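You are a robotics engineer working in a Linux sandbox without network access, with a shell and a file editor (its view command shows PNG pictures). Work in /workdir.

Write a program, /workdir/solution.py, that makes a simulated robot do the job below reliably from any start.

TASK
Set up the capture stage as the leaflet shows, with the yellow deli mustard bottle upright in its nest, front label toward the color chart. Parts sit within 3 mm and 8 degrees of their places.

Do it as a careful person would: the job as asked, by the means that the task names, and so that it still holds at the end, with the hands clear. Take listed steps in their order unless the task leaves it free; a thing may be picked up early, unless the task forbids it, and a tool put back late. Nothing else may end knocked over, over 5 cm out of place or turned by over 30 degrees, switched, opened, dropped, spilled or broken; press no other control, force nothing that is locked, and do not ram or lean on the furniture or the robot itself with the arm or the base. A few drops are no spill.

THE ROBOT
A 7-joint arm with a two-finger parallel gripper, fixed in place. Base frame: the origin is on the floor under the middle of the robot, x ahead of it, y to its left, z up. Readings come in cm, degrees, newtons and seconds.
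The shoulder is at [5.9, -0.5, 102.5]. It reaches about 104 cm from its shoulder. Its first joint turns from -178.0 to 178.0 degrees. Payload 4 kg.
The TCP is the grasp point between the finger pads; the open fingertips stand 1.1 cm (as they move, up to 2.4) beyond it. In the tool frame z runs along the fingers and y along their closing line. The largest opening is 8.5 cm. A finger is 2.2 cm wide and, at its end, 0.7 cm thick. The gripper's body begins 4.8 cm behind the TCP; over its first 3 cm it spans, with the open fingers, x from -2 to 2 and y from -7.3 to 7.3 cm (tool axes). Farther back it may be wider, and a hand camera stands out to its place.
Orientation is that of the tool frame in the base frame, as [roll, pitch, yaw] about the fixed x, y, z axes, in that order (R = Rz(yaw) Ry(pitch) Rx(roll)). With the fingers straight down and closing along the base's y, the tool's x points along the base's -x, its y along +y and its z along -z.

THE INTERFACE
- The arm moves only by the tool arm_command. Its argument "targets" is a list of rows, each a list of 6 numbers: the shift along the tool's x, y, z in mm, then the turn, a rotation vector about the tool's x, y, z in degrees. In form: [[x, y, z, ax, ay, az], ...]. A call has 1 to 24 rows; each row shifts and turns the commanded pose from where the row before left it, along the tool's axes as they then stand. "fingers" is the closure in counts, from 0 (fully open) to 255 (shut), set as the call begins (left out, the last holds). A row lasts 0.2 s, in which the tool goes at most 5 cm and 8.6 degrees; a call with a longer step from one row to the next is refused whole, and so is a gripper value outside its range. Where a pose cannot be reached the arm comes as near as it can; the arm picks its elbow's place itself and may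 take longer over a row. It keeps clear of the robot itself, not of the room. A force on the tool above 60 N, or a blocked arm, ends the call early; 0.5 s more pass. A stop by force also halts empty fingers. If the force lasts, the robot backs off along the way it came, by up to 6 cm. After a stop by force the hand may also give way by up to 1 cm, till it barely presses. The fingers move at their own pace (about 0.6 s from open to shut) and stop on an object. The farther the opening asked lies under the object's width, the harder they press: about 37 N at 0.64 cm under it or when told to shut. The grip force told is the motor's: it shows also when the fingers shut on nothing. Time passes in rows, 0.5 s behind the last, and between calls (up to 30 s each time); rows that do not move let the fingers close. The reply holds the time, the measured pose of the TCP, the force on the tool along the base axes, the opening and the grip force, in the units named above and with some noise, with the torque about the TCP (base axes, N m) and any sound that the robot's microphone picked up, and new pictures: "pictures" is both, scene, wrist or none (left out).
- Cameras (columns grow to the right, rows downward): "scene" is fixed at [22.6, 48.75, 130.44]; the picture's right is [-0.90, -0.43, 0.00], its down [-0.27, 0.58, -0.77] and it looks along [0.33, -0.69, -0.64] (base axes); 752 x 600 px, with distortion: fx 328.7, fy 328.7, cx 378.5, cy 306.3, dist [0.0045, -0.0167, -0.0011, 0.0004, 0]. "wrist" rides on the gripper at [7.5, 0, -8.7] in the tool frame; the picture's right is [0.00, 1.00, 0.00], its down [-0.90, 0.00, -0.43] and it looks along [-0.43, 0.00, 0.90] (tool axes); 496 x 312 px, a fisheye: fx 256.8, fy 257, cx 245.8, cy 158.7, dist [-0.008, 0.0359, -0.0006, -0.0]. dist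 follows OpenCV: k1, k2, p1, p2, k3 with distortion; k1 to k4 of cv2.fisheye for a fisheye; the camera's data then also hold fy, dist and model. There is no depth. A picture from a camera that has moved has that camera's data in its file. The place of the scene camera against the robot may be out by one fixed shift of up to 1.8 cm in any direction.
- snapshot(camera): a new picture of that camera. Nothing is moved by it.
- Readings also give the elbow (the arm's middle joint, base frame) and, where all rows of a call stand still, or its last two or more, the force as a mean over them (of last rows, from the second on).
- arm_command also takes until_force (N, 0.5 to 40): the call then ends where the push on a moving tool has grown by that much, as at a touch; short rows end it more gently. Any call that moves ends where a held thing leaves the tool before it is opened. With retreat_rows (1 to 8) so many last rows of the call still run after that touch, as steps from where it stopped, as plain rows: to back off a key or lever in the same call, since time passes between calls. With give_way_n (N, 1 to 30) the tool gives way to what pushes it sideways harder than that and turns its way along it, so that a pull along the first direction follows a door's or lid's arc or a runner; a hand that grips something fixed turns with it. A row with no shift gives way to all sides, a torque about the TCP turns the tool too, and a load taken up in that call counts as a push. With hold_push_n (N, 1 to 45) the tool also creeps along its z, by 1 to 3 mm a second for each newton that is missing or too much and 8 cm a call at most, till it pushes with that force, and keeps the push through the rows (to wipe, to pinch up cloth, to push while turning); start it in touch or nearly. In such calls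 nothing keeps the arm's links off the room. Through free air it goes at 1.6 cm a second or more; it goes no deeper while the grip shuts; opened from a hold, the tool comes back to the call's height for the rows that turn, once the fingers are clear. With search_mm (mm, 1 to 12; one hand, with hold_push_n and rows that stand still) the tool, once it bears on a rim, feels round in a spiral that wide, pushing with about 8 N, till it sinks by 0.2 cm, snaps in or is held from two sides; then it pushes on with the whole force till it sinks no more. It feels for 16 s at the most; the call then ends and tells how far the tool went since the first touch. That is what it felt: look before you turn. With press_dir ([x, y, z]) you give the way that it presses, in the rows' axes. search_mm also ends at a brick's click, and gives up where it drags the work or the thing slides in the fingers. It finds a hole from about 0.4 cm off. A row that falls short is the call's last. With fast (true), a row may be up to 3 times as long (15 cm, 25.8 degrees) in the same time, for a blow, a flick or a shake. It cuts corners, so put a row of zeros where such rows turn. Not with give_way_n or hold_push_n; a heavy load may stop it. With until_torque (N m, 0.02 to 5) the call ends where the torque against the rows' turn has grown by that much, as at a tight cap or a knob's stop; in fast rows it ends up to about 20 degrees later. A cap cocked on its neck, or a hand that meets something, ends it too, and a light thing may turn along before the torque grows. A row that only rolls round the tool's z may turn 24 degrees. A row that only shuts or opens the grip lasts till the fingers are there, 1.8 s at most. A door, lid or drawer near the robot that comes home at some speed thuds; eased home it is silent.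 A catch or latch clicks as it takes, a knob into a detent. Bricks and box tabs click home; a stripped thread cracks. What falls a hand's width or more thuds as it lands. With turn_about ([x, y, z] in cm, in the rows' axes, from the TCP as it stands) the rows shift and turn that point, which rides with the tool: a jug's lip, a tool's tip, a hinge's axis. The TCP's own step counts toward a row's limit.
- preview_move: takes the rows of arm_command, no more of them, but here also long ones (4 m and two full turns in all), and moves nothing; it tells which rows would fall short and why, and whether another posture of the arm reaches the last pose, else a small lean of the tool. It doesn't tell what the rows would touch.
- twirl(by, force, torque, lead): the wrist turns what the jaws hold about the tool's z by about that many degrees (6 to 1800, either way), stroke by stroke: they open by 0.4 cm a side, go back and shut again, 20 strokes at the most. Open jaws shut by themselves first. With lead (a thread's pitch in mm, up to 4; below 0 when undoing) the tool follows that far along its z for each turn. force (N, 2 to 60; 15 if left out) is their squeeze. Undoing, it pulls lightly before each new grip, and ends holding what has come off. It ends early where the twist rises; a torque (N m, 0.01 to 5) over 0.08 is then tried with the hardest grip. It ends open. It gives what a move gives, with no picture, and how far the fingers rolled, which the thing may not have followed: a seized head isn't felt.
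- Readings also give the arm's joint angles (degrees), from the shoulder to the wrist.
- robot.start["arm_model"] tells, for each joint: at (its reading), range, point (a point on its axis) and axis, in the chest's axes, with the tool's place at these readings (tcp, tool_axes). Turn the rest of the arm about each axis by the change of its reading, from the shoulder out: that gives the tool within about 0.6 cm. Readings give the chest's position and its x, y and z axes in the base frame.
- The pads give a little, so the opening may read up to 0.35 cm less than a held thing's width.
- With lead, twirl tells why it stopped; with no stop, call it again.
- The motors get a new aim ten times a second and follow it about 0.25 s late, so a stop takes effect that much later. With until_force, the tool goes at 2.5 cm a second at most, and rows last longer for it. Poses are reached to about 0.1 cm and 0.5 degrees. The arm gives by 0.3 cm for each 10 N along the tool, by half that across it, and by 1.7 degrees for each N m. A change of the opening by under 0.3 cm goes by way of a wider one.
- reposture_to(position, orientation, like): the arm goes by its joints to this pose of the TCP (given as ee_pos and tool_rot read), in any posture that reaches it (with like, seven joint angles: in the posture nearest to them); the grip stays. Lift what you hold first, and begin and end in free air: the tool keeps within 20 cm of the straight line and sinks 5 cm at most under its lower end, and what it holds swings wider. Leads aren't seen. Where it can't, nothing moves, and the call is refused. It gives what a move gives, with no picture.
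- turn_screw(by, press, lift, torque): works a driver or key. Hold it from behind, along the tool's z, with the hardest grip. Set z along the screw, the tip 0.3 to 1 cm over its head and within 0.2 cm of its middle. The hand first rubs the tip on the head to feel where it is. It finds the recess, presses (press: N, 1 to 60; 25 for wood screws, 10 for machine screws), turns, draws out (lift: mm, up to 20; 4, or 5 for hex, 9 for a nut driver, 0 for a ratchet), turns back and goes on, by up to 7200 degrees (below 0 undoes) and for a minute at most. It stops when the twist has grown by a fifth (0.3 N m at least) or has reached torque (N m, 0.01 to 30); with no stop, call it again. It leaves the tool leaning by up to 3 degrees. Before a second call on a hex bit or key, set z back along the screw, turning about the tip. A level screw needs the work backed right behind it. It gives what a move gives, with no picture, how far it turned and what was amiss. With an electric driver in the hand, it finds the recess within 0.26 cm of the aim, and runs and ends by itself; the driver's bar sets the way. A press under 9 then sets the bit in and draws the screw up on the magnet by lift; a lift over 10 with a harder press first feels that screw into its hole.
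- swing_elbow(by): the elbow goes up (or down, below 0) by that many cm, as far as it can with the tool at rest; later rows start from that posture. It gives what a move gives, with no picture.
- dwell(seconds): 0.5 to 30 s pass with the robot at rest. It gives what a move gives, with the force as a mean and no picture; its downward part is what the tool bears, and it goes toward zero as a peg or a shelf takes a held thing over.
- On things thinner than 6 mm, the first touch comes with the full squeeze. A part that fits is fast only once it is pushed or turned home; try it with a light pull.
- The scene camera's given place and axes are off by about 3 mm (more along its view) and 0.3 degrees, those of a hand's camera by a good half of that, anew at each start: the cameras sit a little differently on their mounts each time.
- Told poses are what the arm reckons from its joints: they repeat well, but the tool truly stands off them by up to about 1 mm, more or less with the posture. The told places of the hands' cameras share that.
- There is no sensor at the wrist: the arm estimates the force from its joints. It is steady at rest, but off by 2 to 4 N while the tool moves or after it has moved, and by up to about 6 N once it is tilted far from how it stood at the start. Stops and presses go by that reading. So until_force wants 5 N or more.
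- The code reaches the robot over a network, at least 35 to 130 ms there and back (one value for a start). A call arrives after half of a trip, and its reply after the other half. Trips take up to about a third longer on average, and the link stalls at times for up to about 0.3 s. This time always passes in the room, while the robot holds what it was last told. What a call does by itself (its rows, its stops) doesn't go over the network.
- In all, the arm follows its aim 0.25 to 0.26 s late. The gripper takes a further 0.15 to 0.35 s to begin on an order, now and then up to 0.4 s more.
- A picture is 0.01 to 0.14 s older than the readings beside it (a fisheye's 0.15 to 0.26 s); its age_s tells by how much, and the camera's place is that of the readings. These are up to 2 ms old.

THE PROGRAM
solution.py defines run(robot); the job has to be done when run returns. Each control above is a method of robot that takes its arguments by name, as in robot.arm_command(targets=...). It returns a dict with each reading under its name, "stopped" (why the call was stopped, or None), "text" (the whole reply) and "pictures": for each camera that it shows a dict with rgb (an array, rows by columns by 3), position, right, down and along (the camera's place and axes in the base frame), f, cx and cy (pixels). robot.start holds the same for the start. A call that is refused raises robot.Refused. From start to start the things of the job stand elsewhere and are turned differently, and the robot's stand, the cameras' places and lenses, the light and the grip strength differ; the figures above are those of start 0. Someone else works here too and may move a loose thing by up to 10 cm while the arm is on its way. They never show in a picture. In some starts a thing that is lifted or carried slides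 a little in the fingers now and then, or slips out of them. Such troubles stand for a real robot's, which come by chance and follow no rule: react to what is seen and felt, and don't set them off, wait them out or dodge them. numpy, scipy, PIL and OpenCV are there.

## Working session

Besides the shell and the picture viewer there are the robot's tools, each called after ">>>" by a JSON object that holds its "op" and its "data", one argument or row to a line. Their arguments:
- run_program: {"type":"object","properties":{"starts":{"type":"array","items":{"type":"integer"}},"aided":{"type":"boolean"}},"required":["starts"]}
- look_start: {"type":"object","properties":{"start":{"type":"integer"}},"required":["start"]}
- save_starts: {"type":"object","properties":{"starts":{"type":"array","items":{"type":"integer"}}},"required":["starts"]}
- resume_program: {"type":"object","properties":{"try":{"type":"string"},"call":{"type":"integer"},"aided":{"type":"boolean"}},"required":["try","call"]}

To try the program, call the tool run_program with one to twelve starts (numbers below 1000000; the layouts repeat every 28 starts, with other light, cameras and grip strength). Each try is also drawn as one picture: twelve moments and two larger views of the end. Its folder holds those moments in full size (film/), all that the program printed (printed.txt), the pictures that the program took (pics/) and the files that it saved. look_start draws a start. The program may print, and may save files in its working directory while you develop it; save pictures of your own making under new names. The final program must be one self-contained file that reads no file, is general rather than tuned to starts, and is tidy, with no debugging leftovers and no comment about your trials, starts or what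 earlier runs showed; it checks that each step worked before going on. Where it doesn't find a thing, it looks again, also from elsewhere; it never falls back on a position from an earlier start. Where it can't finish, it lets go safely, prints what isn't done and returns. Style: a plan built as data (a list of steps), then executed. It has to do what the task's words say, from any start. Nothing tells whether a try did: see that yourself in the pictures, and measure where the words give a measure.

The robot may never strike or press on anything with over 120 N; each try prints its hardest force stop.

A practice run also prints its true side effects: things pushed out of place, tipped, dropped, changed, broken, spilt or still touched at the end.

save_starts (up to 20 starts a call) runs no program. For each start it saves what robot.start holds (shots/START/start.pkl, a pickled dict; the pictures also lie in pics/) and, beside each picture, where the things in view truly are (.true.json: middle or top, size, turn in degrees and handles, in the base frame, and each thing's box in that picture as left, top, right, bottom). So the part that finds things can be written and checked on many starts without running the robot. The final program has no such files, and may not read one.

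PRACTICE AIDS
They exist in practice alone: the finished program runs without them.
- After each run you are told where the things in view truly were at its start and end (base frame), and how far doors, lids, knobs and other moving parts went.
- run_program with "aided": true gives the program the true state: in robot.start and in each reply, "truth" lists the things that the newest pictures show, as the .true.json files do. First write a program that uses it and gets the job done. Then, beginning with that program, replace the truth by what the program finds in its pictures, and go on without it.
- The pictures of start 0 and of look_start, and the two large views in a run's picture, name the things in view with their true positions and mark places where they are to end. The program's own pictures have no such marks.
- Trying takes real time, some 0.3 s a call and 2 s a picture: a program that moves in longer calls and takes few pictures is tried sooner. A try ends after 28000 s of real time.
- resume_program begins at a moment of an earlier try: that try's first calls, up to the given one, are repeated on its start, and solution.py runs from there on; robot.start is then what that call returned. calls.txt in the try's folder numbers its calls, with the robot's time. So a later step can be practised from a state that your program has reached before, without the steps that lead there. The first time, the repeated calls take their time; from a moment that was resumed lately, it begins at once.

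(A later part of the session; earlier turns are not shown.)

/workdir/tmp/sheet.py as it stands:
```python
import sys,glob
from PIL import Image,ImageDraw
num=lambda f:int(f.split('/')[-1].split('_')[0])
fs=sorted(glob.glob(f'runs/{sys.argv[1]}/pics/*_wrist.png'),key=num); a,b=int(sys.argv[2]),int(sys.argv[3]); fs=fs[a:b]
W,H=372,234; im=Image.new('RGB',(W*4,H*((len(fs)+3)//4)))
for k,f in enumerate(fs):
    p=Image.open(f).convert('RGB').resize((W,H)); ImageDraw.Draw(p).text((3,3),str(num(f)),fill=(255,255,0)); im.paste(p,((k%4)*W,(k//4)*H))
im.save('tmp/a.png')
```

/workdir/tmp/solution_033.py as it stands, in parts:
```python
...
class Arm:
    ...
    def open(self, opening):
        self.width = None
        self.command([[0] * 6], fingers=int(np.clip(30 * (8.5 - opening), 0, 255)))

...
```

>>> {"op": "run_program", "data": {
  "starts": [130,131,132,133,134,135,154,182]
}}

```text
start 130: the program ran to its end; ended at 652 s after 364 calls; force stops 0; side effects: none; picture: runs/033_start130/film.png
truly, at the start (base frame, cm): capture stage middle [54.0, 13.0, 75.6], turned -90.0 degrees; riser block middle [41.9, -21.0, 76.0], turned -155.0 degrees; bottle nest middle [46.7, -10.0, 75.5], turned -100.0 degrees; deli mustard bottle middle [55.9, 35.3, 83.7], turned -24.0 degrees; red marker cube middle [40.5, 3.8, 75.5], turned -3.0 degrees; green marker cube middle [48.9, 56.7, 75.5], turned -144.0 degrees; blue marker cube middle [39.7, 46.8, 75.5], turned -106.0 degrees; orange marker cube middle [69.0, 23.1, 75.5], turned 39.0 degrees; matt reference ball middle [38.5, -10.3, 78.9], turned -148.0 degrees; mirror reference ball middle [68.7, -15.1, 78.9], turned -98.0 degrees; color chart middle [57.8, -6.1, 77.4], turned -91.0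 degrees; small marker board middle [54.6, 38.2, 74.2], turned -78.0 degrees
truly, at the end (base frame, cm): capture stage middle [54.0, 13.0, 75.6], turned -90.0 degrees; bottle nest middle [53.5, 13.0, 79.9], turned -90.0 degrees; deli mustard bottle middle [53.4, 12.9, 89.3], turned -90.0 degrees; red marker cube middle [46.2, 20.8, 76.9], turned -179.0 degrees; green marker cube middle [46.2, 5.1, 76.9], turned 179.0 degrees; blue marker cube middle [56.0, 5.2, 76.9], turned 180.0 degrees; orange marker cube middle [56.0, 20.7, 76.9], turned -90.0 degrees; matt reference ball middle [62.1, 20.7, 80.3], turned -119.0 degrees; mirror reference ball middle [62.0, 5.2, 80.3], turned -83.0 degrees; color chart middle [46.2, 13.0, 77.9], turned -91.0 degrees; plywood parts rest middle [57.7, -12.1, 75.0], turned -91.0 degrees; capture stage leaflet middle [84.2, 12.0, 87.3], turned -86.0 degrees
riser: it slipped out of the grip
red cube: it slipped out of the grip
The stage is set up.

start 131: the program ran to its end; ended at 655 s after 349 calls; force stops 0; side effects: none; picture: runs/033_start131/film.png
truly, at the start (base frame, cm): capture stage middle [55.9, 12.8, 75.6], turned -92.0 degrees; riser block middle [72.6, -10.1, 76.0], turned 122.0 degrees; bottle nest middle [47.5, -7.6, 75.5], turned 151.0 degrees; deli mustard bottle middle [60.0, 34.4, 83.7], turned 177.0 degrees; red marker cube middle [44.6, 35.0, 75.5], turned 113.0 degrees; green marker cube middle [64.7, 57.0, 75.5], turned -40.0 degrees; blue marker cube middle [44.0, 47.1, 75.5], turned -146.0 degrees; orange marker cube middle [42.8, 29.2, 75.5], turned 29.0 degrees; matt reference ball middle [49.6, -25.0, 78.9], turned 74.0 degrees; mirror reference ball middle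 [64.3, -16.4, 79.8], turned 54.0 degrees; color chart middle [61.7, -5.0, 77.4], turned -88.0 degrees; small marker board middle [60.8, 38.0, 74.2], turned -68.0 degrees
truly, at the end (base frame, cm): capture stage middle [55.9, 12.8, 75.6], turned -92.0 degrees; riser block middle [55.4, 12.9, 77.4], turned 178.0 degrees; bottle nest middle [55.4, 12.9, 79.9], turned -92.0 degrees; deli mustard bottle middle [55.3, 12.9, 89.3], turned -92.0 degrees; red marker cube middle [48.4, 20.9, 76.9], turned 88.0 degrees; green marker cube middle [47.9, 5.3, 76.9], turned -2.0 degrees; blue marker cube middle [57.7, 5.0, 76.9], turned 179.0 degrees; orange marker cube middle [58.1, 20.6, 76.9], turned -2.0 degrees; matt reference ball middle [64.1, 20.3, 80.3], turned 117.0 degrees; mirror reference ball middle [63.6, 4.8, 80.3], turned 67.0 degrees; color chart middle [48.1, 13.0, 77.9], turned -91.0 degrees; plywood parts rest middle [61.9, -11.0, 75.0], turned -88.0 degrees; capture stage leaflet middle [87.7, 11.7, 87.3], turned -90.0 degrees
nest: it slipped out of the grip
The stage is set up.

start 132: the program ran to its end; ended at 528 s after 289 calls; force stops 0; side effects: none; picture: runs/033_start132/film.png
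truly, at the start (base frame, cm): capture stage middle [64.9, 6.1, 75.6], turned -88.0 degrees; riser block middle [54.1, -35.0, 76.0], turned 24.0 degrees; bottle nest middle [54.5, -12.5, 75.5], turned -87.0 degrees; deli mustard bottle middle [71.3, 26.0, 83.7], turned 110.0 degrees; red marker cube middle [48.3, 33.6, 75.5], turned -15.0 degrees; green marker cube middle [52.3, 23.7, 75.5], turned -102.0 degrees; blue marker cube middle [48.0, 43.7, 75.5], turned -103.0 degrees; orange marker cube middle [50.6, 15.7, 75.5], turned 160.0 degrees; matt reference ball middle [49.1, 0.0, 78.9], turned -144.0 degrees; mirror reference ball middle [62.5, -17.1, 78.9], turned 21.0 degrees; color chart middle [71.3, -14.8, 77.4], turned -91.0 degrees; small marker board middle [68.5, 32.7, 74.2], turned -76.0 degrees
truly, at the end (base frame, cm): capture stage middle [64.9, 6.1, 75.6], turned -88.0 degrees; riser block middle [64.3, 6.0, 77.4], turned 92.0 degrees; bottle nest middle [64.4, 6.1, 79.9], turned -88.0 degrees; deli mustard bottle middle [64.3, 6.1, 89.3], turned -87.0 degrees; red marker cube middle [56.8, 13.6, 76.9], turned 2.0 degrees; green marker cube middle [57.4, -2.0, 76.9], turned -87.0 degrees; blue marker cube middle [67.2, -1.6, 76.9], turned 2.0 degrees; matt reference ball middle [72.5, 14.3, 80.3], turned -126.0 degrees; mirror reference ball middle [73.2, -1.3, 80.3], turned 23.0 degrees; color chart middle [57.1, 5.8, 77.9], turned -87.0 degrees; plywood parts rest middle [71.2, -20.7, 75.0], turned -91.0 degrees; capture stage leaflet middle [93.8, 5.6, 87.3], turned -87.0 degrees
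The stage is set up.

start 133: the program ran to its end; ended at 672 s after 350 calls; force stops 0; side effects: none; picture: runs/033_start133/film.png
truly, at the start (base frame, cm): capture stage middle [53.9, 25.6, 75.6], turned -91.0 degrees; riser block middle [38.6, 20.2, 76.0], turned 75.0 degrees; bottle nest middle [46.1, 6.1, 75.5], turned -54.0 degrees; deli mustard bottle middle [55.7, 45.3, 83.7], turned 1.0 degrees; red marker cube middle [37.5, 43.1, 75.5], turned -150.0 degrees; green marker cube middle [39.1, 54.9, 75.5], turned -67.0 degrees; blue marker cube middle [69.9, 36.3, 75.5], turned -179.0 degrees; orange marker cube middle [43.5, 69.4, 75.5], turned 42.0 degrees; matt reference ball middle [66.9, 2.7, 78.9], turned 1.0 degrees; mirror reference ball middle [36.7, 6.1, 78.9], turned 48.0 degrees; color chart middle [57.7, 8.5, 77.4], turned -92.0 degrees; plywood parts rest middle [57.4, 2.6, 75.0], turned -92.0 degrees
truly, at the end (base frame, cm): capture stage middle [53.9, 25.6, 75.6], turned -91.0 degrees; riser block middle [53.4, 25.6, 77.4], turned 89.0 degrees; bottle nest middle [53.4, 25.6, 79.9], turned -92.0 degrees; deli mustard bottle middle [53.4, 25.5, 89.3], turned -92.0 degrees; red marker cube middle [46.2, 33.6, 76.9], turned 179.0 degrees; green marker cube middle [46.0, 17.9, 76.9], turned -91.0 degrees; blue marker cube middle [55.8, 17.8, 76.9], turned 89.0 degrees; orange marker cube middle [56.0, 33.4, 76.9], turned -2.0 degrees; matt reference ball middle [62.1, 33.3, 80.3], turned 30.0 degrees; mirror reference ball middle [61.8, 17.7, 80.3], turned 48.0 degrees; color chart middle [46.1, 25.8, 77.9], turned -91.0 degrees; plywood parts rest middle [57.4, 2.6, 75.0], turned -92.0 degrees; capture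 stage leaflet middle [85.7, 28.7, 87.3], turned -82.0 degrees
The stage is set up.

start 134: the program ran to its end; ended at 637 s after 364 calls; force stops 0; side effects: none; picture: runs/033_start134/film.png
truly, at the start (base frame, cm): capture stage middle [68.7, 12.1, 75.6], turned -88.0 degrees; riser block middle [75.4, -30.3, 76.0], turned 7.0 degrees; bottle nest middle [51.7, -1.3, 75.5], turned -64.0 degrees; deli mustard bottle middle [60.4, 36.1, 83.7], turned 100.0 degrees; red marker cube middle [58.0, 60.8, 75.5], turned -152.0 degrees; green marker cube middle [51.9, 22.5, 75.5], turned 163.0 degrees; blue marker cube middle [51.4, 14.8, 75.5], turned 141.0 degrees; orange marker cube middle [48.6, 39.2, 75.5], turned 7.0 degrees; matt reference ball middle [72.6, -20.3, 78.9], turned -136.0 degrees; mirror reference ball middle [55.7, -26.4, 78.9], turned -167.0 degrees; color chart middle [66.3, -5.3, 77.4], turned -89.0 degrees; plywood parts rest middle [66.4, -11.3, 75.0], turned -89.0 degrees
truly, at the end (base frame, cm): capture stage middle [68.7, 12.1, 75.6], turned -88.0 degrees; riser block middle [68.2, 12.1, 77.4], turned 92.0 degrees; bottle nest middle [68.2, 12.1, 79.9], turned -87.0 degrees; deli mustard bottle middle [68.3, 12.0, 89.3], turned -87.0 degrees; red marker cube middle [60.6, 19.6, 76.9], turned -178.0 degrees; green marker cube middle [61.2, 4.0, 76.9], turned -177.0 degrees; blue marker cube middle [71.0, 4.4, 76.9], turned 93.0 degrees; matt reference ball middle [76.5, 20.2, 80.3], turned -3.0 degrees; mirror reference ball middle [77.0, 4.6, 80.3], turned -134.0 degrees; color chart middle [60.9, 11.8, 77.9], turned -88.0 degrees; plywood parts rest middle [66.4, -11.3, 75.0], turned -89.0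 degrees; capture stage leaflet middle [95.3, 10.8, 87.3], turned -96.0 degrees
matt ball: it slipped out of the grip
The stage is set up.

start 135: the program ran to its end; ended at 517 s after 281 calls; force stops 0; side effects: none; picture: runs/033_start135/film.png
truly, at the start (base frame, cm): capture stage middle [63.6, 9.2, 75.6], turned -93.0 degrees; riser block middle [54.0, -31.1, 76.0], turned -84.0 degrees; bottle nest middle [54.2, -9.5, 75.5], turned -110.0 degrees; deli mustard bottle middle [69.2, 28.3, 83.7], turned 61.0 degrees; red marker cube middle [58.3, 40.8, 75.5], turned 163.0 degrees; green marker cube middle [63.9, 47.9, 75.5], turned -72.0 degrees; blue marker cube middle [48.8, 11.8, 75.5], turned 166.0 degrees; orange marker cube middle [49.8, 24.6, 75.5], turned -61.0 degrees; matt reference ball middle [55.5, -23.8, 78.9], turned 113.0 degrees; mirror reference ball middle [79.7, -9.6, 78.9], turned 23.0 degrees; color chart middle [66.6, -13.1, 77.4], turned -90.0 degrees
truly, at the end (base frame, cm): capture stage middle [63.6, 9.2, 75.6], turned -93.0 degrees; riser block middle [63.2, 9.2, 77.4], turned -3.0 degrees; bottle nest middle [63.1, 9.2, 79.9], turned -93.0 degrees; deli mustard bottle middle [63.1, 9.1, 89.3], turned -94.0 degrees; red marker cube middle [56.2, 17.4, 76.9], turned 87.0 degrees; green marker cube middle [55.5, 1.7, 76.9], turned -3.0 degrees; blue marker cube middle [65.3, 1.3, 76.9], turned 87.0 degrees; orange marker cube middle [66.0, 16.9, 76.9], turned -92.0 degrees; matt reference ball middle [71.9, 16.6, 80.3], turned 155.0 degrees; mirror reference ball middle [71.3, 1.1, 80.3], turned 36.0 degrees; color chart middle [55.9, 9.6, 77.9], turned -93.0 degrees; plywood parts rest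 middle [66.6, -19.1, 75.0], turned -90.0 degrees
The stage is set up.

start 154: the program ran to its end; ended at 522 s after 302 calls; force stops 0; side effects: none; picture: runs/033_start154/film.png
truly, at the start (base frame, cm): capture stage middle [61.8, 18.2, 75.6], turned 92.0 degrees; riser block middle [80.9, 9.4, 76.0], turned 13.0 degrees; bottle nest middle [53.8, -1.6, 75.5], turned 101.0 degrees; deli mustard bottle middle [72.6, 38.8, 83.7], turned -176.0 degrees; red marker cube middle [58.6, 51.4, 75.5], turned -148.0 degrees; green marker cube middle [49.1, 51.9, 75.5], turned 13.0 degrees; blue marker cube middle [58.0, 43.7, 75.5], turned -163.0 degrees; orange marker cube middle [51.0, 39.1, 75.5], turned 134.0 degrees; matt reference ball middle [60.9, -12.8, 78.9], turned 44.0 degrees; mirror reference ball middle [53.5, -13.4, 78.9], turned 175.0 degrees; color chart middle [70.7, -2.1, 77.4], turned -75.0 degrees; plywood parts rest middle [72.2, -7.9, 75.0], turned -75.0 degrees
truly, at the end (base frame, cm): capture stage middle [61.8, 18.2, 75.6], turned 92.0 degrees; riser block middle [62.3, 18.3, 77.4], turned 2.0 degrees; bottle nest middle [62.3, 18.3, 79.9], turned 92.0 degrees; deli mustard bottle middle [62.3, 18.3, 89.3], turned 92.0 degrees; green marker cube middle [69.3, 26.3, 76.9], turned 2.0 degrees; blue marker cube middle [59.6, 25.9, 76.9], turned -177.0 degrees; orange marker cube middle [60.2, 10.4, 76.9], turned 93.0 degrees; matt reference ball middle [54.2, 10.1, 80.3], turned 76.0 degrees; mirror reference ball middle [53.6, 25.7, 80.3], turned -137.0 degrees; color chart middle [69.6, 18.5, 77.9], turned 93.0 degrees; small marker board middle [73.2, 42.8, 74.2], turned -99.0 degrees
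The stage is set up.

start 182: the program ran to its end; ended at 537 s after 296 calls; force stops 0; side effects: none; picture: runs/033_start182/film.png
truly, at the start (base frame, cm): capture stage middle [61.8, 18.2, 75.6], turned 92.0 degrees; riser block middle [80.9, 9.4, 76.0], turned 13.0 degrees; bottle nest middle [53.8, -1.6, 75.5], turned 101.0 degrees; deli mustard bottle middle [72.6, 38.8, 83.7], turned -176.0 degrees; red marker cube middle [58.6, 51.4, 75.5], turned -148.0 degrees; green marker cube middle [49.1, 51.9, 75.5], turned 13.0 degrees; blue marker cube middle [58.0, 43.7, 75.5], turned -163.0 degrees; orange marker cube middle [51.0, 39.1, 75.5], turned 134.0 degrees; matt reference ball middle [60.9, -12.8, 78.9], turned 44.0 degrees; mirror reference ball middle [53.5, -13.4, 78.9], turned 175.0 degrees; color chart middle [70.7, -2.1, 77.4], turned -75.0 degrees
truly, at the end (base frame, cm): capture stage middle [61.8, 18.2, 75.6], turned 92.0 degrees; riser block middle [62.4, 18.2, 77.4], turned 3.0 degrees; bottle nest middle [62.3, 18.3, 79.9], turned 93.0 degrees; deli mustard bottle middle [62.3, 18.2, 89.3], turned 92.0 degrees; red marker cube middle [69.9, 10.8, 76.9], turned -178.0 degrees; green marker cube middle [69.3, 26.4, 76.9], turned 3.0 degrees; blue marker cube middle [59.6, 25.9, 76.9], turned -177.0 degrees; orange marker cube middle [60.2, 10.3, 76.9], turned 92.0 degrees; matt reference ball middle [54.2, 10.1, 80.3], turned 76.0 degrees; mirror reference ball middle [53.5, 25.7, 80.3], turned -138.0 degrees; color chart middle [69.6, 18.5, 77.9], turned 92.0 degrees; small marker board middle [73.2, 42.8, 74.2], turned -99.0 degrees; capture stage leaflet middle [99.1, 24.7, 87.3], turned -98.0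 degrees
The stage is set up.
```

```bash
cd /workdir && cat tmp/judge2.py && python3 tmp/judge2.py <<'E'
130 54.0 13.0 -90 - - - 53.5 13.0 -90 53.4 12.9 -90 46.2 20.8 -179 46.2 5.1 179 56.0 5.2 180 56.0 20.7 -90 62.1 20.7 62.0 5.2 46.2 13.0 -91
131 55.9 12.8 -92 55.4 12.9 178 55.4 12.9 -92 55.3 12.9 -92 48.4 20.9 88 47.9 5.3 -2 57.7 5.0 179 58.1 20.6 -2 64.1 20.3 63.6 4.8 48.1 13.0 -91
132 64.9 6.1 -88 64.3 6.0 92 64.4 6.1 -88 64.3 6.1 -87 56.8 13.6 2 57.4 -2.0 -87 67.2 -1.6 2 - - - 72.5 14.3 73.2 -1.3 57.1 5.8 -87
133 53.9 25.6 -91 53.4 25.6 89 53.4 25.6 -92 53.4 25.5 -92 46.2 33.6 179 46.0 17.9 -91 55.8 17.8 89 56.0 33.4 -2 62.1 33.3 61.8 17.7 46.1 25.8 -91
134 68.7 12.1 -88 68.2 12.1 92 68.2 12.1 -87 68.3 12.0 -87 60.6 19.6 -178 61.2 4.0 -177 71.0 4.4 93 - - - 76.5 20.2 77.0 4.6 60.9 11.8 -88
135 63.6 9.2 -93 63.2 9.2 -3 63.1 9.2 -93 63.1 9.1 -94 56.2 17.4 87 55.5 1.7 -3 65.3 1.3 87 66.0 16.9 -92 71.9 16.6 71.3 1.1 55.9 9.6 -93
154 61.8 18.2 92 62.3 18.3 2 62.3 18.3 92 62.3 18.3 92 - - - 69.3 26.3 2 59.6 25.9 -177 60.2 10.4 93 54.2 10.1 53.6 25.7 69.6 18.5 93
182 61.8 18.2 92 62.4 18.2 3 62.3 18.3 93 62.3 18.2 92 69.9 10.8 -178 69.3 26.4 3 59.6 25.9 -177 60.2 10.3 92 54.2 10.1 53.5 25.7 69.6 18.5 92
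E
python3 - <<'E'
import glob,json
from PIL import Image,ImageDraw
num=lambda f:int(f.split('/')[-1].split('_')[0])
runs=sorted(glob.glob('/workdir/runs/033_*')); W,H=496,312
im=Image.new('RGB',(W*3,H*3))
for k,r in enumerate(runs):
    f=sorted(glob.glob(r+'/pics/*_wrist.png'),key=num)[-3]
    p=Image.open(f).convert('RGB'); ImageDraw.Draw(p).text((3,3),r[-8:]+' '+str(num(f)),fill=(255,0,0)); im.paste(p,((k%3)*W,(k//3)*H))
im.save('/workdir/tmp/a.png')
E
```

```text
# lines: start, then x y yaw of stage riser nest bottle red green blue orange, x y of matt mirror, x y yaw of chart ('- - -' when not listed)
import sys,numpy as np
G=[('riser',0,-.5,90),('nest',0,-.5,180),('bottle',0,-.5,360),('red',-7.8,-7.8,90),('green',7.8,-7.8,90),('blue',7.8,2,90),('orange',-7.8,2,90),('matt',-7.8,8,0),('mirror',7.8,8,0),('chart',0,-7.8,360)]
for l in sys.stdin:
    n,*v=l.split(); v=[np.nan if x=='-' else float(x) for x in v]; c,y=np.array(v[:2]),v[2]; v=v[3:]; a=np.radians(y); Rm=np.array([[np.cos(a),np.sin(a)],[-np.sin(a),np.cos(a)]]); E=[]
    for k,gx,gy,per in G:
        p,v=v[:3 if per else 2],v[3 if per else 2:]; E.append((np.linalg.norm(Rm@(p[:2]-c)-[gx,gy]),abs((p[2]-y+per/2)%per-per/2) if per else 0))
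    E=np.array(E); print(n,f'{np.nanmax(E[:,0])*10:.1f} mm ({G[np.nanargmax(E[:,0])][0]}) {np.nanmax(E[:,1]):.0f} deg; unlisted:',[g[0] for g,e in zip(G,E) if np.isnan(e[0])])
130 1.4 mm (matt) 1 deg; unlisted: ['riser']
131 1.3 mm (bottle) 1 deg; unlisted: []
132 1.8 mm (matt) 1 deg; unlisted: ['orange']
133 1.1 mm (bottle) 1 deg; unlisted: []
134 1.3 mm (bottle) 1 deg; unlisted: ['orange']
135 1.6 mm (mirror) 1 deg; unlisted: []
154 1.4 mm (orange) 1 deg; unlisted: ['red']
182 1.3 mm (green) 1 deg; unlisted: []
```

View /workdir/tmp/a.png

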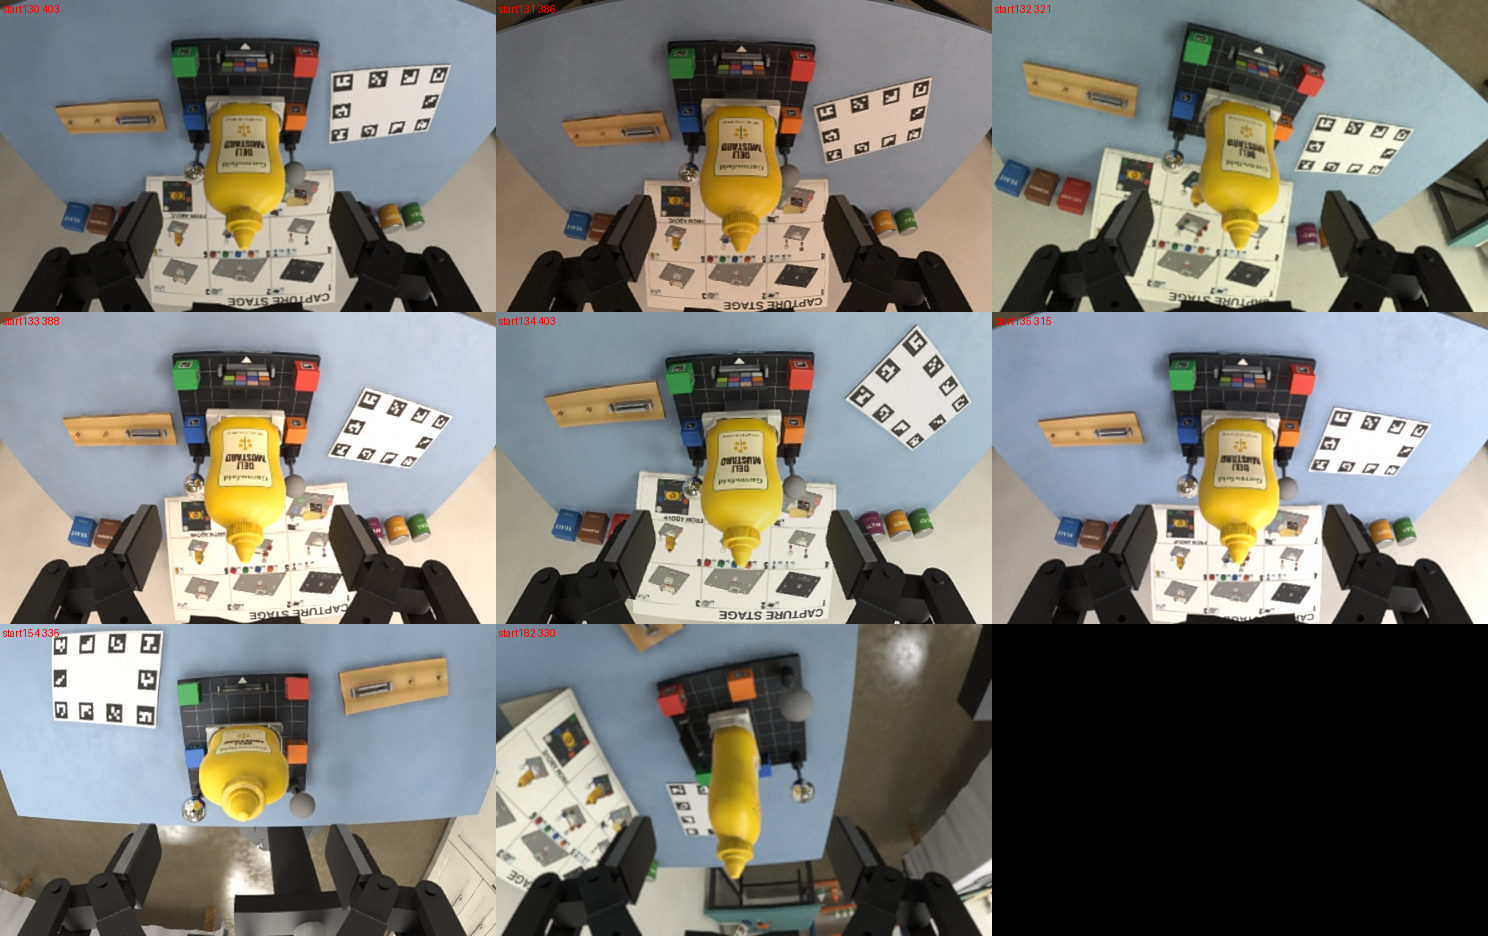

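>>> {"op": "run_program", "data": {
  "starts": [136,137,142,147,148,151,153,159]
}}

```text
start 136: the program ran to its end; ended at 615 s after 367 calls; force stops 0; side effects: none; picture: runs/034_start136/film.png
truly, at the start (base frame, cm): capture stage middle [62.8, 8.9, 75.6], turned -91.0 degrees; riser block middle [51.3, -35.7, 76.0], turned 140.0 degrees; bottle nest middle [55.2, -10.6, 75.5], turned 73.0 degrees; deli mustard bottle middle [74.5, 35.6, 83.7], turned -1.0 degrees; red marker cube middle [48.8, 0.4, 75.5], turned -88.0 degrees; green marker cube middle [59.5, 47.2, 75.5], turned -94.0 degrees; blue marker cube middle [47.7, 33.1, 75.5], turned -156.0 degrees; orange marker cube middle [58.3, 28.9, 75.5], turned 90.0 degrees; matt reference ball middle [75.1, -17.9, 78.9], turned 156.0 degrees; mirror reference ball middle [60.8, -22.9, 78.9], turned -132.0 degrees; color chart middle [68.0, -11.0, 77.4], turned -90.0 degrees
truly, at the end (base frame, cm): capture stage middle [62.8, 8.9, 75.6], turned -91.0 degrees; riser block middle [62.3, 8.9, 77.4], turned 179.0 degrees; bottle nest middle [62.3, 8.9, 79.9], turned 90.0 degrees; deli mustard bottle middle [62.4, 8.8, 89.3], turned -89.0 degrees; red marker cube middle [55.0, 16.7, 76.9], turned 0.0 degrees; green marker cube middle [54.9, 1.2, 76.9], turned -91.0 degrees; blue marker cube middle [64.7, 1.0, 76.9], turned 179.0 degrees; matt reference ball middle [70.9, 16.7, 80.3], turned -175.0 degrees; mirror reference ball middle [70.7, 1.1, 80.3], turned -103.0 degrees; color chart middle [55.0, 9.0, 77.9], turned -91.0 degrees; plywood parts rest middle [68.0, -17.0, 75.0], turned -90.0 degrees
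bottle: it slipped out of the grip
The stage is set up.

start 137: the program ran to its end; ended at 676 s after 367 calls; force stops 0; side effects: none; picture: runs/034_start137/film.png
truly, at the start (base frame, cm): capture stage middle [61.9, 7.9, 75.6], turned -95.0 degrees; riser block middle [45.6, -29.8, 76.0], turned 121.0 degrees; bottle nest middle [45.2, -11.7, 75.5], turned -90.0 degrees; deli mustard bottle middle [58.1, 33.7, 83.7], turned -78.0 degrees; red marker cube middle [47.0, 1.8, 75.5], turned 50.0 degrees; green marker cube middle [72.8, 25.0, 75.5], turned 69.0 degrees; blue marker cube middle [49.4, 41.2, 75.5], turned 131.0 degrees; orange marker cube middle [56.1, 53.0, 75.5], turned 155.0 degrees; matt reference ball middle [81.7, -21.2, 78.9], turned -49.0 degrees; mirror reference ball middle [54.7, -9.1, 75.5], turned 87.0 degrees; color chart middle [63.0, -11.0, 77.4], turned -90.0 degrees; small marker board middle [58.1, 33.7, 74.2], turned -103.0 degrees
truly, at the end (base frame, cm): capture stage middle [61.9, 7.9, 75.6], turned -95.0 degrees; riser block middle [61.3, 7.9, 77.4], turned 175.0 degrees; bottle nest middle [61.4, 7.9, 79.9], turned -96.0 degrees; deli mustard bottle middle [61.4, 8.0, 89.3], turned -96.0 degrees; red marker cube middle [54.9, 16.4, 76.9], turned -5.0 degrees; green marker cube middle [53.4, 0.9, 76.9], turned 84.0 degrees; blue marker cube middle [63.2, -0.1, 76.9], turned 85.0 degrees; matt reference ball middle [70.6, 14.9, 80.3], turned -9.0 degrees; mirror reference ball middle [69.1, -0.6, 80.3], turned 153.0 degrees; color chart middle [54.1, 8.7, 77.9], turned -96.0 degrees; plywood parts rest middle [63.0, -17.0, 75.0], turned -90.0 degrees; capture stage leaflet middle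 [91.5, 7.1, 87.3], turned -90.0 degrees
orange cube: it slipped out of the grip
The stage is set up.

start 142: the program ran to its end; ended at 535 s after 312 calls; force stops 0; side effects: none; picture: runs/034_start142/film.png
truly, at the start (base frame, cm): capture stage middle [60.2, 11.0, 75.6], turned -91.0 degrees; riser block middle [50.6, -30.6, 76.0], turned 50.0 degrees; bottle nest middle [50.0, -8.9, 75.5], turned -89.0 degrees; deli mustard bottle middle [68.9, 32.4, 83.7], turned 60.0 degrees; red marker cube middle [43.2, 20.3, 75.5], turned -95.0 degrees; green marker cube middle [51.6, 35.7, 75.5], turned -161.0 degrees; blue marker cube middle [46.4, 7.2, 75.5], turned -155.0 degrees; orange marker cube middle [48.8, 29.5, 75.5], turned -161.0 degrees; matt reference ball middle [45.3, 1.3, 78.9], turned 164.0 degrees; mirror reference ball middle [72.7, -8.4, 78.9], turned 7.0 degrees; color chart middle [61.0, -6.6, 77.4], turned -82.0 degrees; plywood parts rest middle [61.9, -12.5, 75.0], turned -82.0 degrees
truly, at the end (base frame, cm): capture stage middle [60.2, 11.0, 75.6], turned -91.0 degrees; riser block middle [59.7, 11.0, 77.4], turned 89.0 degrees; bottle nest middle [59.7, 11.0, 79.9], turned -91.0 degrees; deli mustard bottle middle [59.7, 11.0, 89.3], turned -91.0 degrees; red marker cube middle [52.5, 18.9, 76.9], turned -90.0 degrees; green marker cube middle [52.3, 3.3, 76.9], turned 179.0 degrees; blue marker cube middle [62.1, 3.1, 76.9], turned 179.0 degrees; orange marker cube middle [62.2, 18.7, 76.9], turned 179.0 degrees; matt reference ball middle [68.2, 18.7, 80.3], turned 179.0 degrees; mirror reference ball middle [68.1, 3.1, 80.3], turned 21.0 degrees; color chart middle [52.4, 11.1, 77.9], turned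 -91.0 degrees; plywood parts rest middle [61.9, -12.5, 75.0], turned -82.0 degrees; capture stage leaflet middle [91.5, 12.2, 87.3], turned -97.0 degrees
The stage is set up.

start 147: the program ran to its end; ended at 510 s after 308 calls; force stops 0; side effects: none; picture: runs/034_start147/film.png
truly, at the start (base frame, cm): capture stage middle [65.4, 7.1, 75.6], turned -90.0 degrees; riser block middle [58.4, -26.0, 76.0], turned 155.0 degrees; bottle nest middle [63.8, -13.9, 75.5], turned -108.0 degrees; deli mustard bottle middle [77.5, 31.7, 83.7], turned 96.0 degrees; red marker cube middle [54.3, 24.5, 75.5], turned 145.0 degrees; green marker cube middle [61.3, 36.3, 75.5], turned 31.0 degrees; blue marker cube middle [61.2, 45.5, 75.5], turned -173.0 degrees; orange marker cube middle [63.4, 24.7, 75.5], turned 155.0 degrees; matt reference ball middle [77.9, -23.0, 79.8], turned -33.0 degrees; mirror reference ball middle [55.4, -9.7, 78.9], turned -71.0 degrees; color chart middle [74.4, -15.5, 77.4], turned -83.0 degrees
truly, at the end (base frame, cm): capture stage middle [65.4, 7.1, 75.6], turned -90.0 degrees; riser block middle [65.0, 7.0, 77.4], turned 179.0 degrees; bottle nest middle [65.0, 7.0, 79.9], turned -90.0 degrees; deli mustard bottle middle [65.0, 7.1, 89.3], turned -90.0 degrees; red marker cube middle [57.7, 14.9, 76.9], turned 180.0 degrees; green marker cube middle [57.6, -0.7, 76.9], turned 0.0 degrees; blue marker cube middle [67.4, -0.7, 76.9], turned 179.0 degrees; matt reference ball middle [73.5, 14.8, 80.3], turned -3.0 degrees; mirror reference ball middle [73.4, -0.8, 80.3], turned -56.0 degrees; color chart middle [57.6, 7.1, 77.9], turned -90.0 degrees; plywood parts rest middle [75.0, -21.4,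 75.0], turned -83.0 degrees
The stage is set up.

start 148: the program ran to its end; ended at 1024 s after 515 calls; force stops 0; side effects: none; picture: runs/034_start148/film.png
truly, at the start (base frame, cm): capture stage middle [55.4, 18.5, 75.6], turned -2.0 degrees; riser block middle [54.6, -17.8, 76.0], turned -92.0 degrees; bottle nest middle [53.2, -1.4, 75.5], turned 17.0 degrees; deli mustard bottle middle [64.2, 41.9, 83.7], turned -64.0 degrees; red marker cube middle [51.5, 39.7, 75.5], turned 40.0 degrees; green marker cube middle [47.6, 34.0, 75.5], turned -108.0 degrees; blue marker cube middle [51.5, 64.4, 75.5], turned -155.0 degrees; orange marker cube middle [52.3, 47.9, 75.5], turned 20.0 degrees; matt reference ball middle [63.2, -23.4, 78.9], turned -149.0 degrees; mirror reference ball middle [73.7, -4.2, 75.9], turned 91.0 degrees; color chart middle [66.4, 0.1, 77.4], turned -89.0 degrees
truly, at the end (base frame, cm): capture stage middle [55.4, 18.5, 75.6], turned -2.0 degrees; riser block middle [55.4, 18.0, 77.4], turned -92.0 degrees; bottle nest middle [55.5, 18.0, 79.9], turned -2.0 degrees; deli mustard bottle middle [55.4, 18.0, 89.3], turned -2.0 degrees; red marker cube middle [47.4, 10.9, 76.9], turned -1.0 degrees; green marker cube middle [62.9, 10.5, 76.9], turned 178.0 degrees; blue marker cube middle [63.3, 20.3, 76.9], turned 178.0 degrees; orange marker cube middle [47.7, 20.7, 76.9], turned -1.0 degrees; matt reference ball middle [47.8, 26.7, 80.3], turned -90.0 degrees; mirror reference ball middle [63.5, 26.2, 80.3], turned 171.0 degrees; color chart middle [55.2, 10.7, 77.9], turned -2.0 degrees; capture stage leaflet middle [89.1, 25.1, 87.3], turned -97.0 degrees; small marker board middle [64.2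, 41.9, 74.2], turned -89.0 degrees; plywood parts rest middle [66.5, -5.9, 75.0], turned -89.0 degrees
mirror ball: it is not to be seen
mirror ball: it sits in the fingers so that it cannot be put there
mirror ball: there is no place to put it
blue cube: the stage is not where it was
blue cube: the stage is not where it was
The stage is set up.

start 151: the program ran to its end; ended at 467 s after 280 calls; force stops 0; side effects: none; picture: runs/034_start151/film.png
truly, at the start (base frame, cm): capture stage middle [61.1, 22.7, 75.6], turned -91.0 degrees; riser block middle [65.2, -18.0, 76.0], turned -87.0 degrees; bottle nest middle [48.0, 2.7, 75.5], turned -88.0 degrees; deli mustard bottle middle [61.9, 39.1, 83.7], turned 9.0 degrees; red marker cube middle [44.0, 33.5, 75.5], turned -122.0 degrees; green marker cube middle [42.9, 52.4, 75.5], turned -116.0 degrees; blue marker cube middle [44.4, 46.1, 75.5], turned -119.0 degrees; orange marker cube middle [50.1, 55.5, 75.5], turned 173.0 degrees; matt reference ball middle [60.9, -5.6, 79.8], turned -86.0 degrees; mirror reference ball middle [71.5, 6.6, 78.9], turned -132.0 degrees; color chart middle [62.0, 5.5, 77.4], turned -87.0 degrees
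truly, at the end (base frame, cm): capture stage middle [61.1, 22.7, 75.6], turned -91.0 degrees; riser block middle [60.7, 22.7, 77.4], turned -91.0 degrees; bottle nest middle [60.7, 22.7, 79.9], turned -91.0 degrees; deli mustard bottle middle [60.7, 22.7, 89.3], turned -92.0 degrees; red marker cube middle [53.6, 30.7, 76.9], turned -91.0 degrees; green marker cube middle [53.2, 15.0, 76.9], turned 179.0 degrees; blue marker cube middle [63.0, 14.9, 76.9], turned -91.0 degrees; orange marker cube middle [63.3, 30.4, 76.9], turned 179.0 degrees; matt reference ball middle [69.3, 30.3, 80.3], turned -58.0 degrees; mirror reference ball middle [69.0, 14.8, 80.3], turned -118.0 degrees; color chart middle [53.4, 22.9, 77.9], turned -92.0 degrees; plywood parts rest middle [62.3, -0.5, 75.0], turned -87.0 degrees; capture stage leaflet middle [91.5, 19.7, 87.3], turned -91.0 degrees
The stage is set up.

start 153: the program ran to its end; ended at 639 s after 351 calls; force stops 0; side effects: none; picture: runs/034_start153/film.png
truly, at the start (base frame, cm): capture stage middle [59.9, 9.5, 75.6], turned 14.0 degrees; riser block middle [51.3, -23.1, 76.0], turned 131.0 degrees; bottle nest middle [48.1, -12.2, 75.5], turned -29.0 degrees; deli mustard bottle middle [67.3, 34.3, 83.7], turned -65.0 degrees; red marker cube middle [45.9, 30.1, 75.5], turned 160.0 degrees; green marker cube middle [51.8, 27.3, 75.5], turned -137.0 degrees; blue marker cube middle [43.7, 0.6, 75.5], turned 70.0 degrees; orange marker cube middle [76.9, 37.4, 75.5], turned -90.0 degrees; matt reference ball middle [69.6, -8.1, 78.9], turned -29.0 degrees; mirror reference ball middle [78.7, -22.3, 78.9], turned -64.0 degrees; color chart middle [63.0, -11.0, 77.4], turned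 -90.0 degrees
truly, at the end (base frame, cm): capture stage middle [59.9, 9.5, 75.6], turned 14.0 degrees; riser block middle [60.0, 9.0, 77.4], turned -167.0 degrees; bottle nest middle [60.0, 9.0, 79.9], turned 14.0 degrees; deli mustard bottle middle [60.0, 9.0, 89.3], turned 14.0 degrees; red marker cube middle [54.1, 0.1, 76.9], turned 103.0 degrees; green marker cube middle [69.3, 3.8, 76.9], turned -166.0 degrees; blue marker cube middle [67.1, 13.2, 76.9], turned 103.0 degrees; orange marker cube middle [51.9, 9.6, 76.9], turned -76.0 degrees; matt reference ball middle [50.4, 15.4, 80.3], turned -15.0 degrees; mirror reference ball middle [65.6, 19.1, 80.3], turned -21.0 degrees; color chart middle [61.8, 2.0, 77.9], turned 14.0 degrees; capture stage leaflet middle [91.6, 11.1, 87.3], turned -84.0 degrees; small marker board middle [67.3, 34.3, 74.2], turned -90.0 degrees; plywood parts rest middle [63.0, -17.0, 75.0], turned -90.0 degrees
green cube: it slipped out of the grip
The stage is set up.

start 159: the program ran to its end; ended at 515 s after 291 calls; force stops 0; side effects: none; picture: runs/034_start159/film.png
truly, at the start (base frame, cm): capture stage middle [55.9, 12.8, 75.6], turned -92.0 degrees; riser block middle [72.6, -10.1, 76.0], turned 122.0 degrees; bottle nest middle [47.5, -7.7, 75.5], turned 151.0 degrees; deli mustard bottle middle [60.0, 34.3, 83.7], turned 177.0 degrees; red marker cube middle [44.6, 35.0, 75.5], turned 113.0 degrees; green marker cube middle [64.7, 56.9, 75.5], turned -40.0 degrees; blue marker cube middle [44.0, 47.0, 75.5], turned -146.0 degrees; orange marker cube middle [42.8, 29.2, 75.5], turned 29.0 degrees; matt reference ball middle [49.6, -25.0, 78.9], turned 74.0 degrees; mirror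 reference ball middle [64.3, -16.4, 79.8], turned 54.0 degrees; color chart middle [61.7, -5.0, 77.4], turned -88.0 degrees; small marker board middle [60.8, 37.9, 74.2], turned -69.0 degrees
truly, at the end (base frame, cm): capture stage middle [55.9, 12.8, 75.6], turned -92.0 degrees; riser block middle [55.4, 12.8, 77.4], turned 178.0 degrees; bottle nest middle [55.4, 12.8, 79.9], turned -92.0 degrees; deli mustard bottle middle [55.4, 12.7, 89.3], turned -92.0 degrees; red marker cube middle [48.4, 20.9, 76.9], turned 88.0 degrees; green marker cube middle [47.9, 5.2, 76.9], turned -2.0 degrees; blue marker cube middle [57.7, 4.9, 76.9], turned 178.0 degrees; orange marker cube middle [58.1, 20.5, 76.9], turned -2.0 degrees; matt reference ball middle [64.2, 20.3, 80.3], turned 118.0 degrees; mirror reference ball middle [63.7, 4.8, 80.3], turned 67.0 degrees; color chart middle [48.1, 13.1, 77.9], turned -92.0 degrees; plywood parts rest middle [61.9, -11.0, 75.0], turned -88.0 degrees; capture stage leaflet middle [87.7, 11.6, 87.3], turned -90.0 degrees
The stage is set up.
```

```bash
cd /workdir && python3 tmp/judge2.py <<'E'
136 62.8 8.9 -91 62.3 8.9 179 62.3 8.9 90 62.4 8.8 -89 55.0 16.7 0 54.9 1.2 -91 64.7 1.0 179 - - - 70.9 16.7 70.7 1.1 55.0 9.0 -91
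137 61.9 7.9 -95 61.3 7.9 175 61.4 7.9 -96 61.4 8.0 -96 54.9 16.4 -5 53.4 0.9 84 63.2 -0.1 85 - - - 70.6 14.9 69.1 -0.6 54.1 8.7 -96
142 60.2 11.0 -91 59.7 11.0 89 59.7 11.0 -91 59.7 11.0 -91 52.5 18.9 -90 52.3 3.3 179 62.1 3.1 179 62.2 18.7 179 68.2 18.7 68.1 3.1 52.4 11.1 -91
147 65.4 7.1 -90 65.0 7.0 179 65.0 7.0 -90 65.0 7.1 -90 57.7 14.9 180 57.6 -0.7 0 67.4 -0.7 179 - - - 73.5 14.8 73.4 -0.8 57.6 7.1 -90
148 55.4 18.5 -2 55.4 18.0 -92 55.5 18.0 -2 55.4 18.0 -2 47.4 10.9 -1 62.9 10.5 178 63.3 20.3 178 47.7 20.7 -1 47.8 26.7 63.5 26.2 55.2 10.7 -2
151 61.1 22.7 -91 60.7 22.7 -91 60.7 22.7 -91 60.7 22.7 -92 53.6 30.7 -91 53.2 15.0 179 63.0 14.9 -91 63.3 30.4 179 69.3 30.3 69.0 14.8 53.4 22.9 -92
153 59.9 9.5 14 60.0 9.0 -167 60.0 9.0 14 60.0 9.0 14 54.1 0.1 103 69.3 3.8 -166 67.1 13.2 103 51.9 9.6 -76 50.4 15.4 65.6 19.1 61.8 2.0 14
159 55.9 12.8 -92 55.4 12.8 178 55.4 12.8 -92 55.4 12.7 -92 48.4 20.9 88 47.9 5.2 -2 57.7 4.9 178 58.1 20.5 -2 64.2 20.3 63.7 4.8 48.1 13.1 -92
E
ls runs/034_start148/pics/*_wrist.png | wc -l; python3 tmp/sheet.py 034_start148 24 60
```

```text
136 1.9 mm (red) 2 deg; unlisted: ['orange']
137 1.2 mm (chart) 1 deg; unlisted: ['orange']
142 1.5 mm (orange) 1 deg; unlisted: []
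147 1.4 mm (matt) 1 deg; unlisted: ['orange']
148 1.2 mm (nest) 1 deg; unlisted: []
151 1.8 mm (red) 1 deg; unlisted: []
153 1.7 mm (blue) 1 deg; unlisted: []
159 1.2 mm (bottle) 0 deg; unlisted: []
136
```

View /workdir/tmp/a.png

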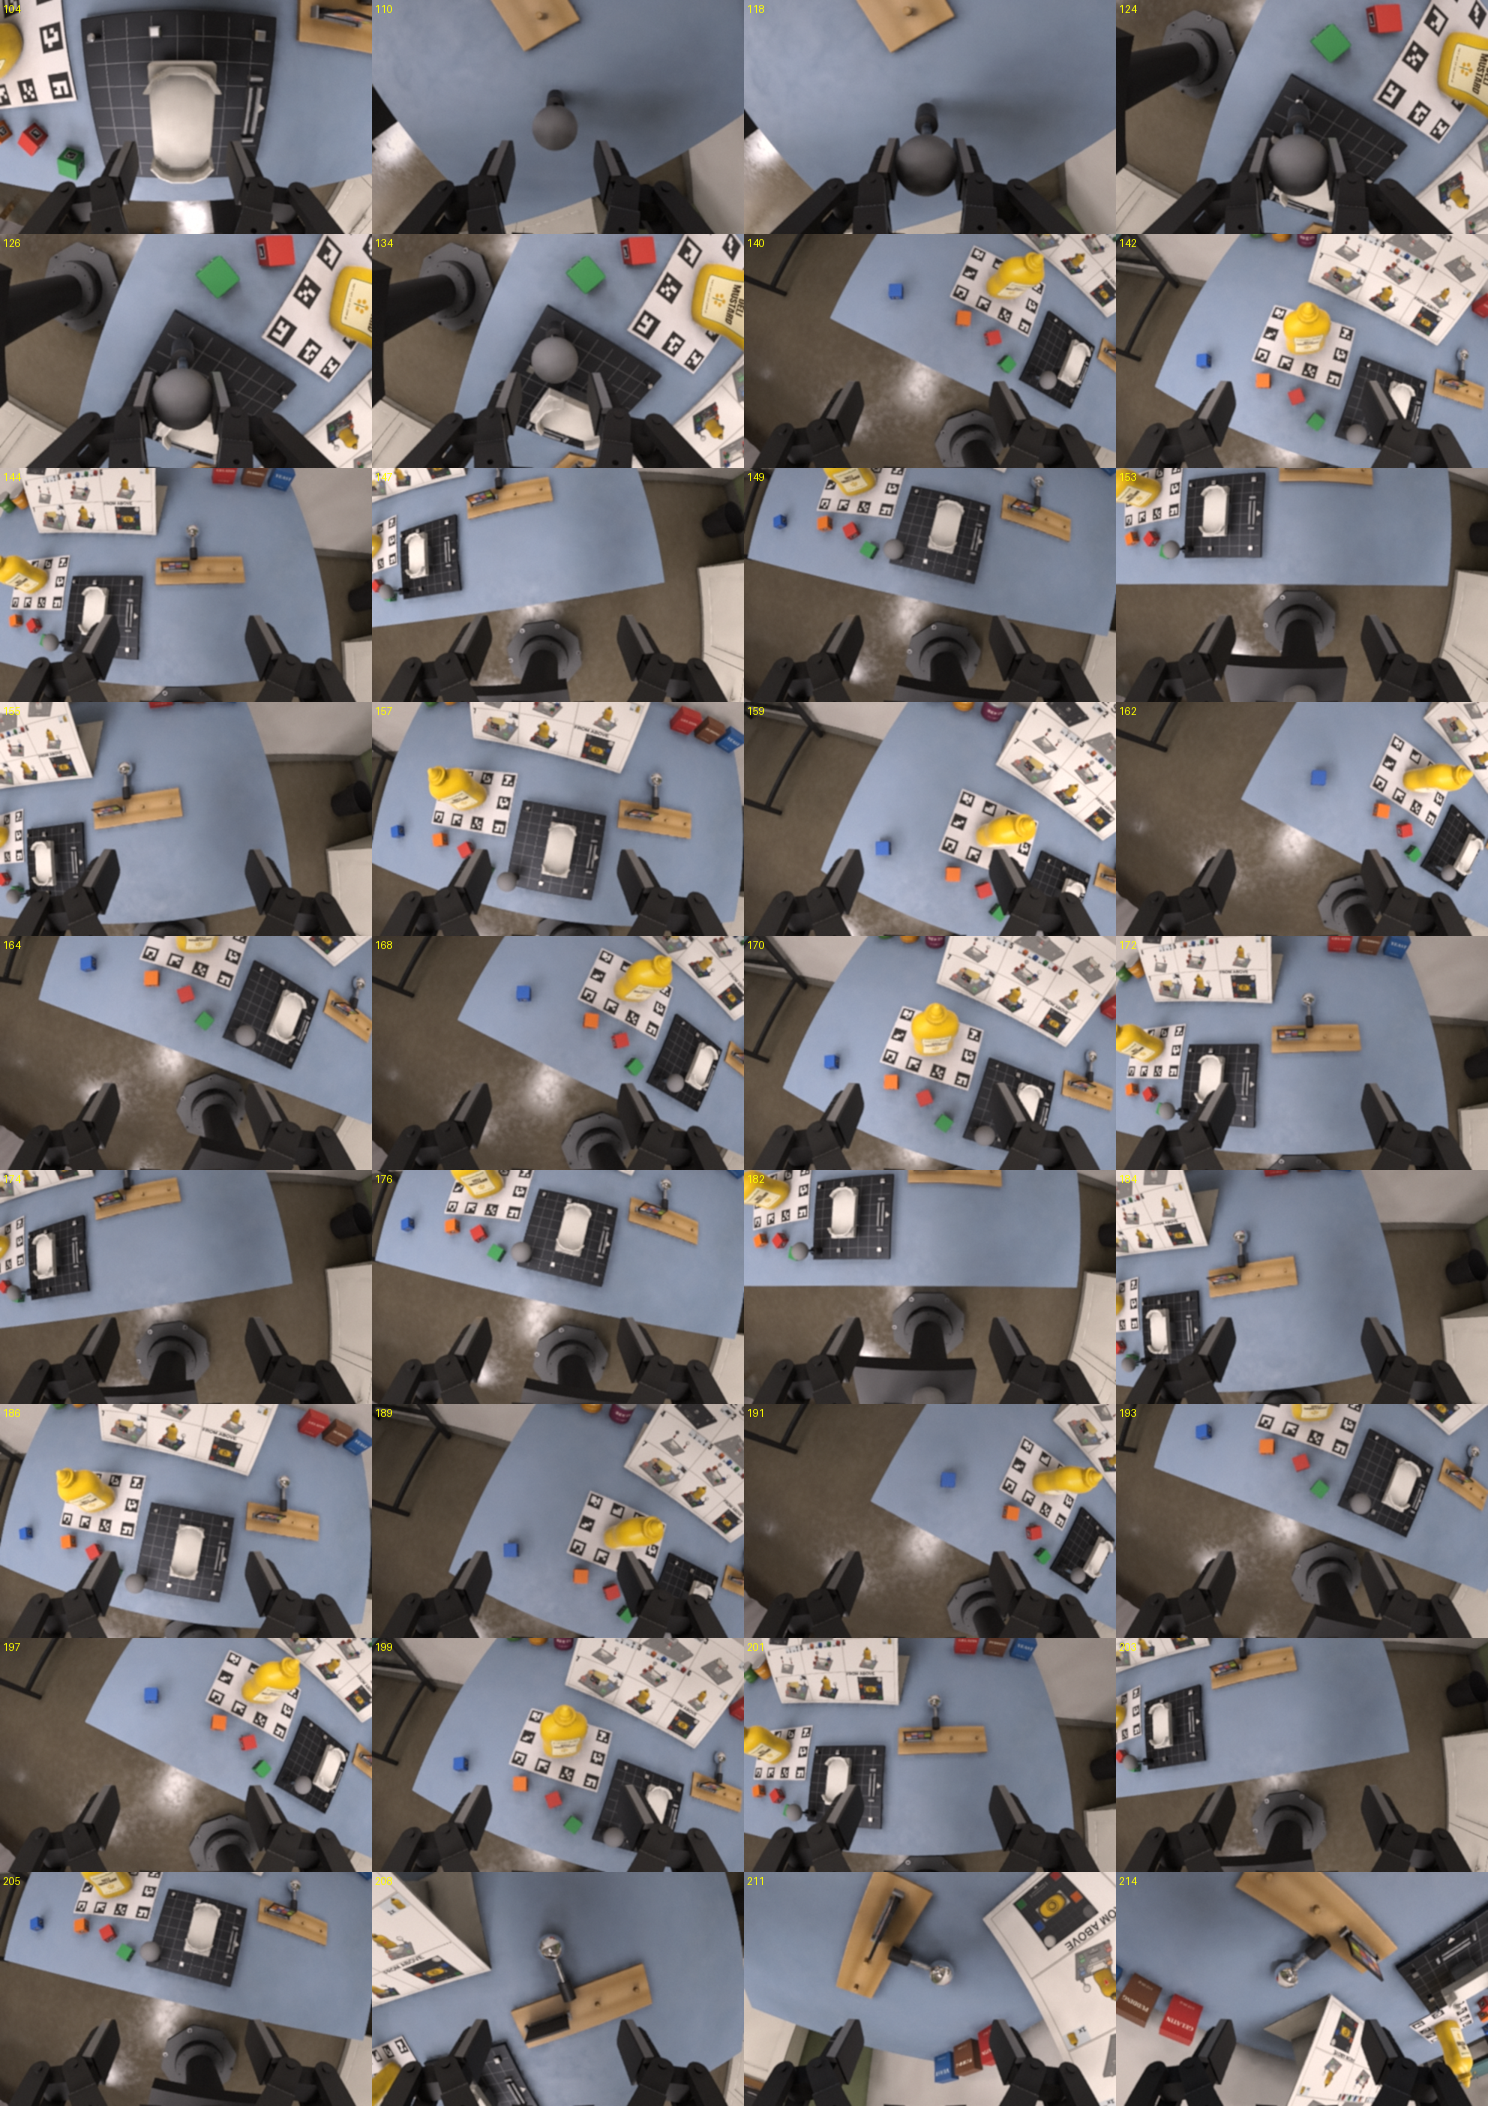

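```bash
cd /workdir && python3 tmp/sheet.py 034_start148 60 92
```

```text
(no output)
```

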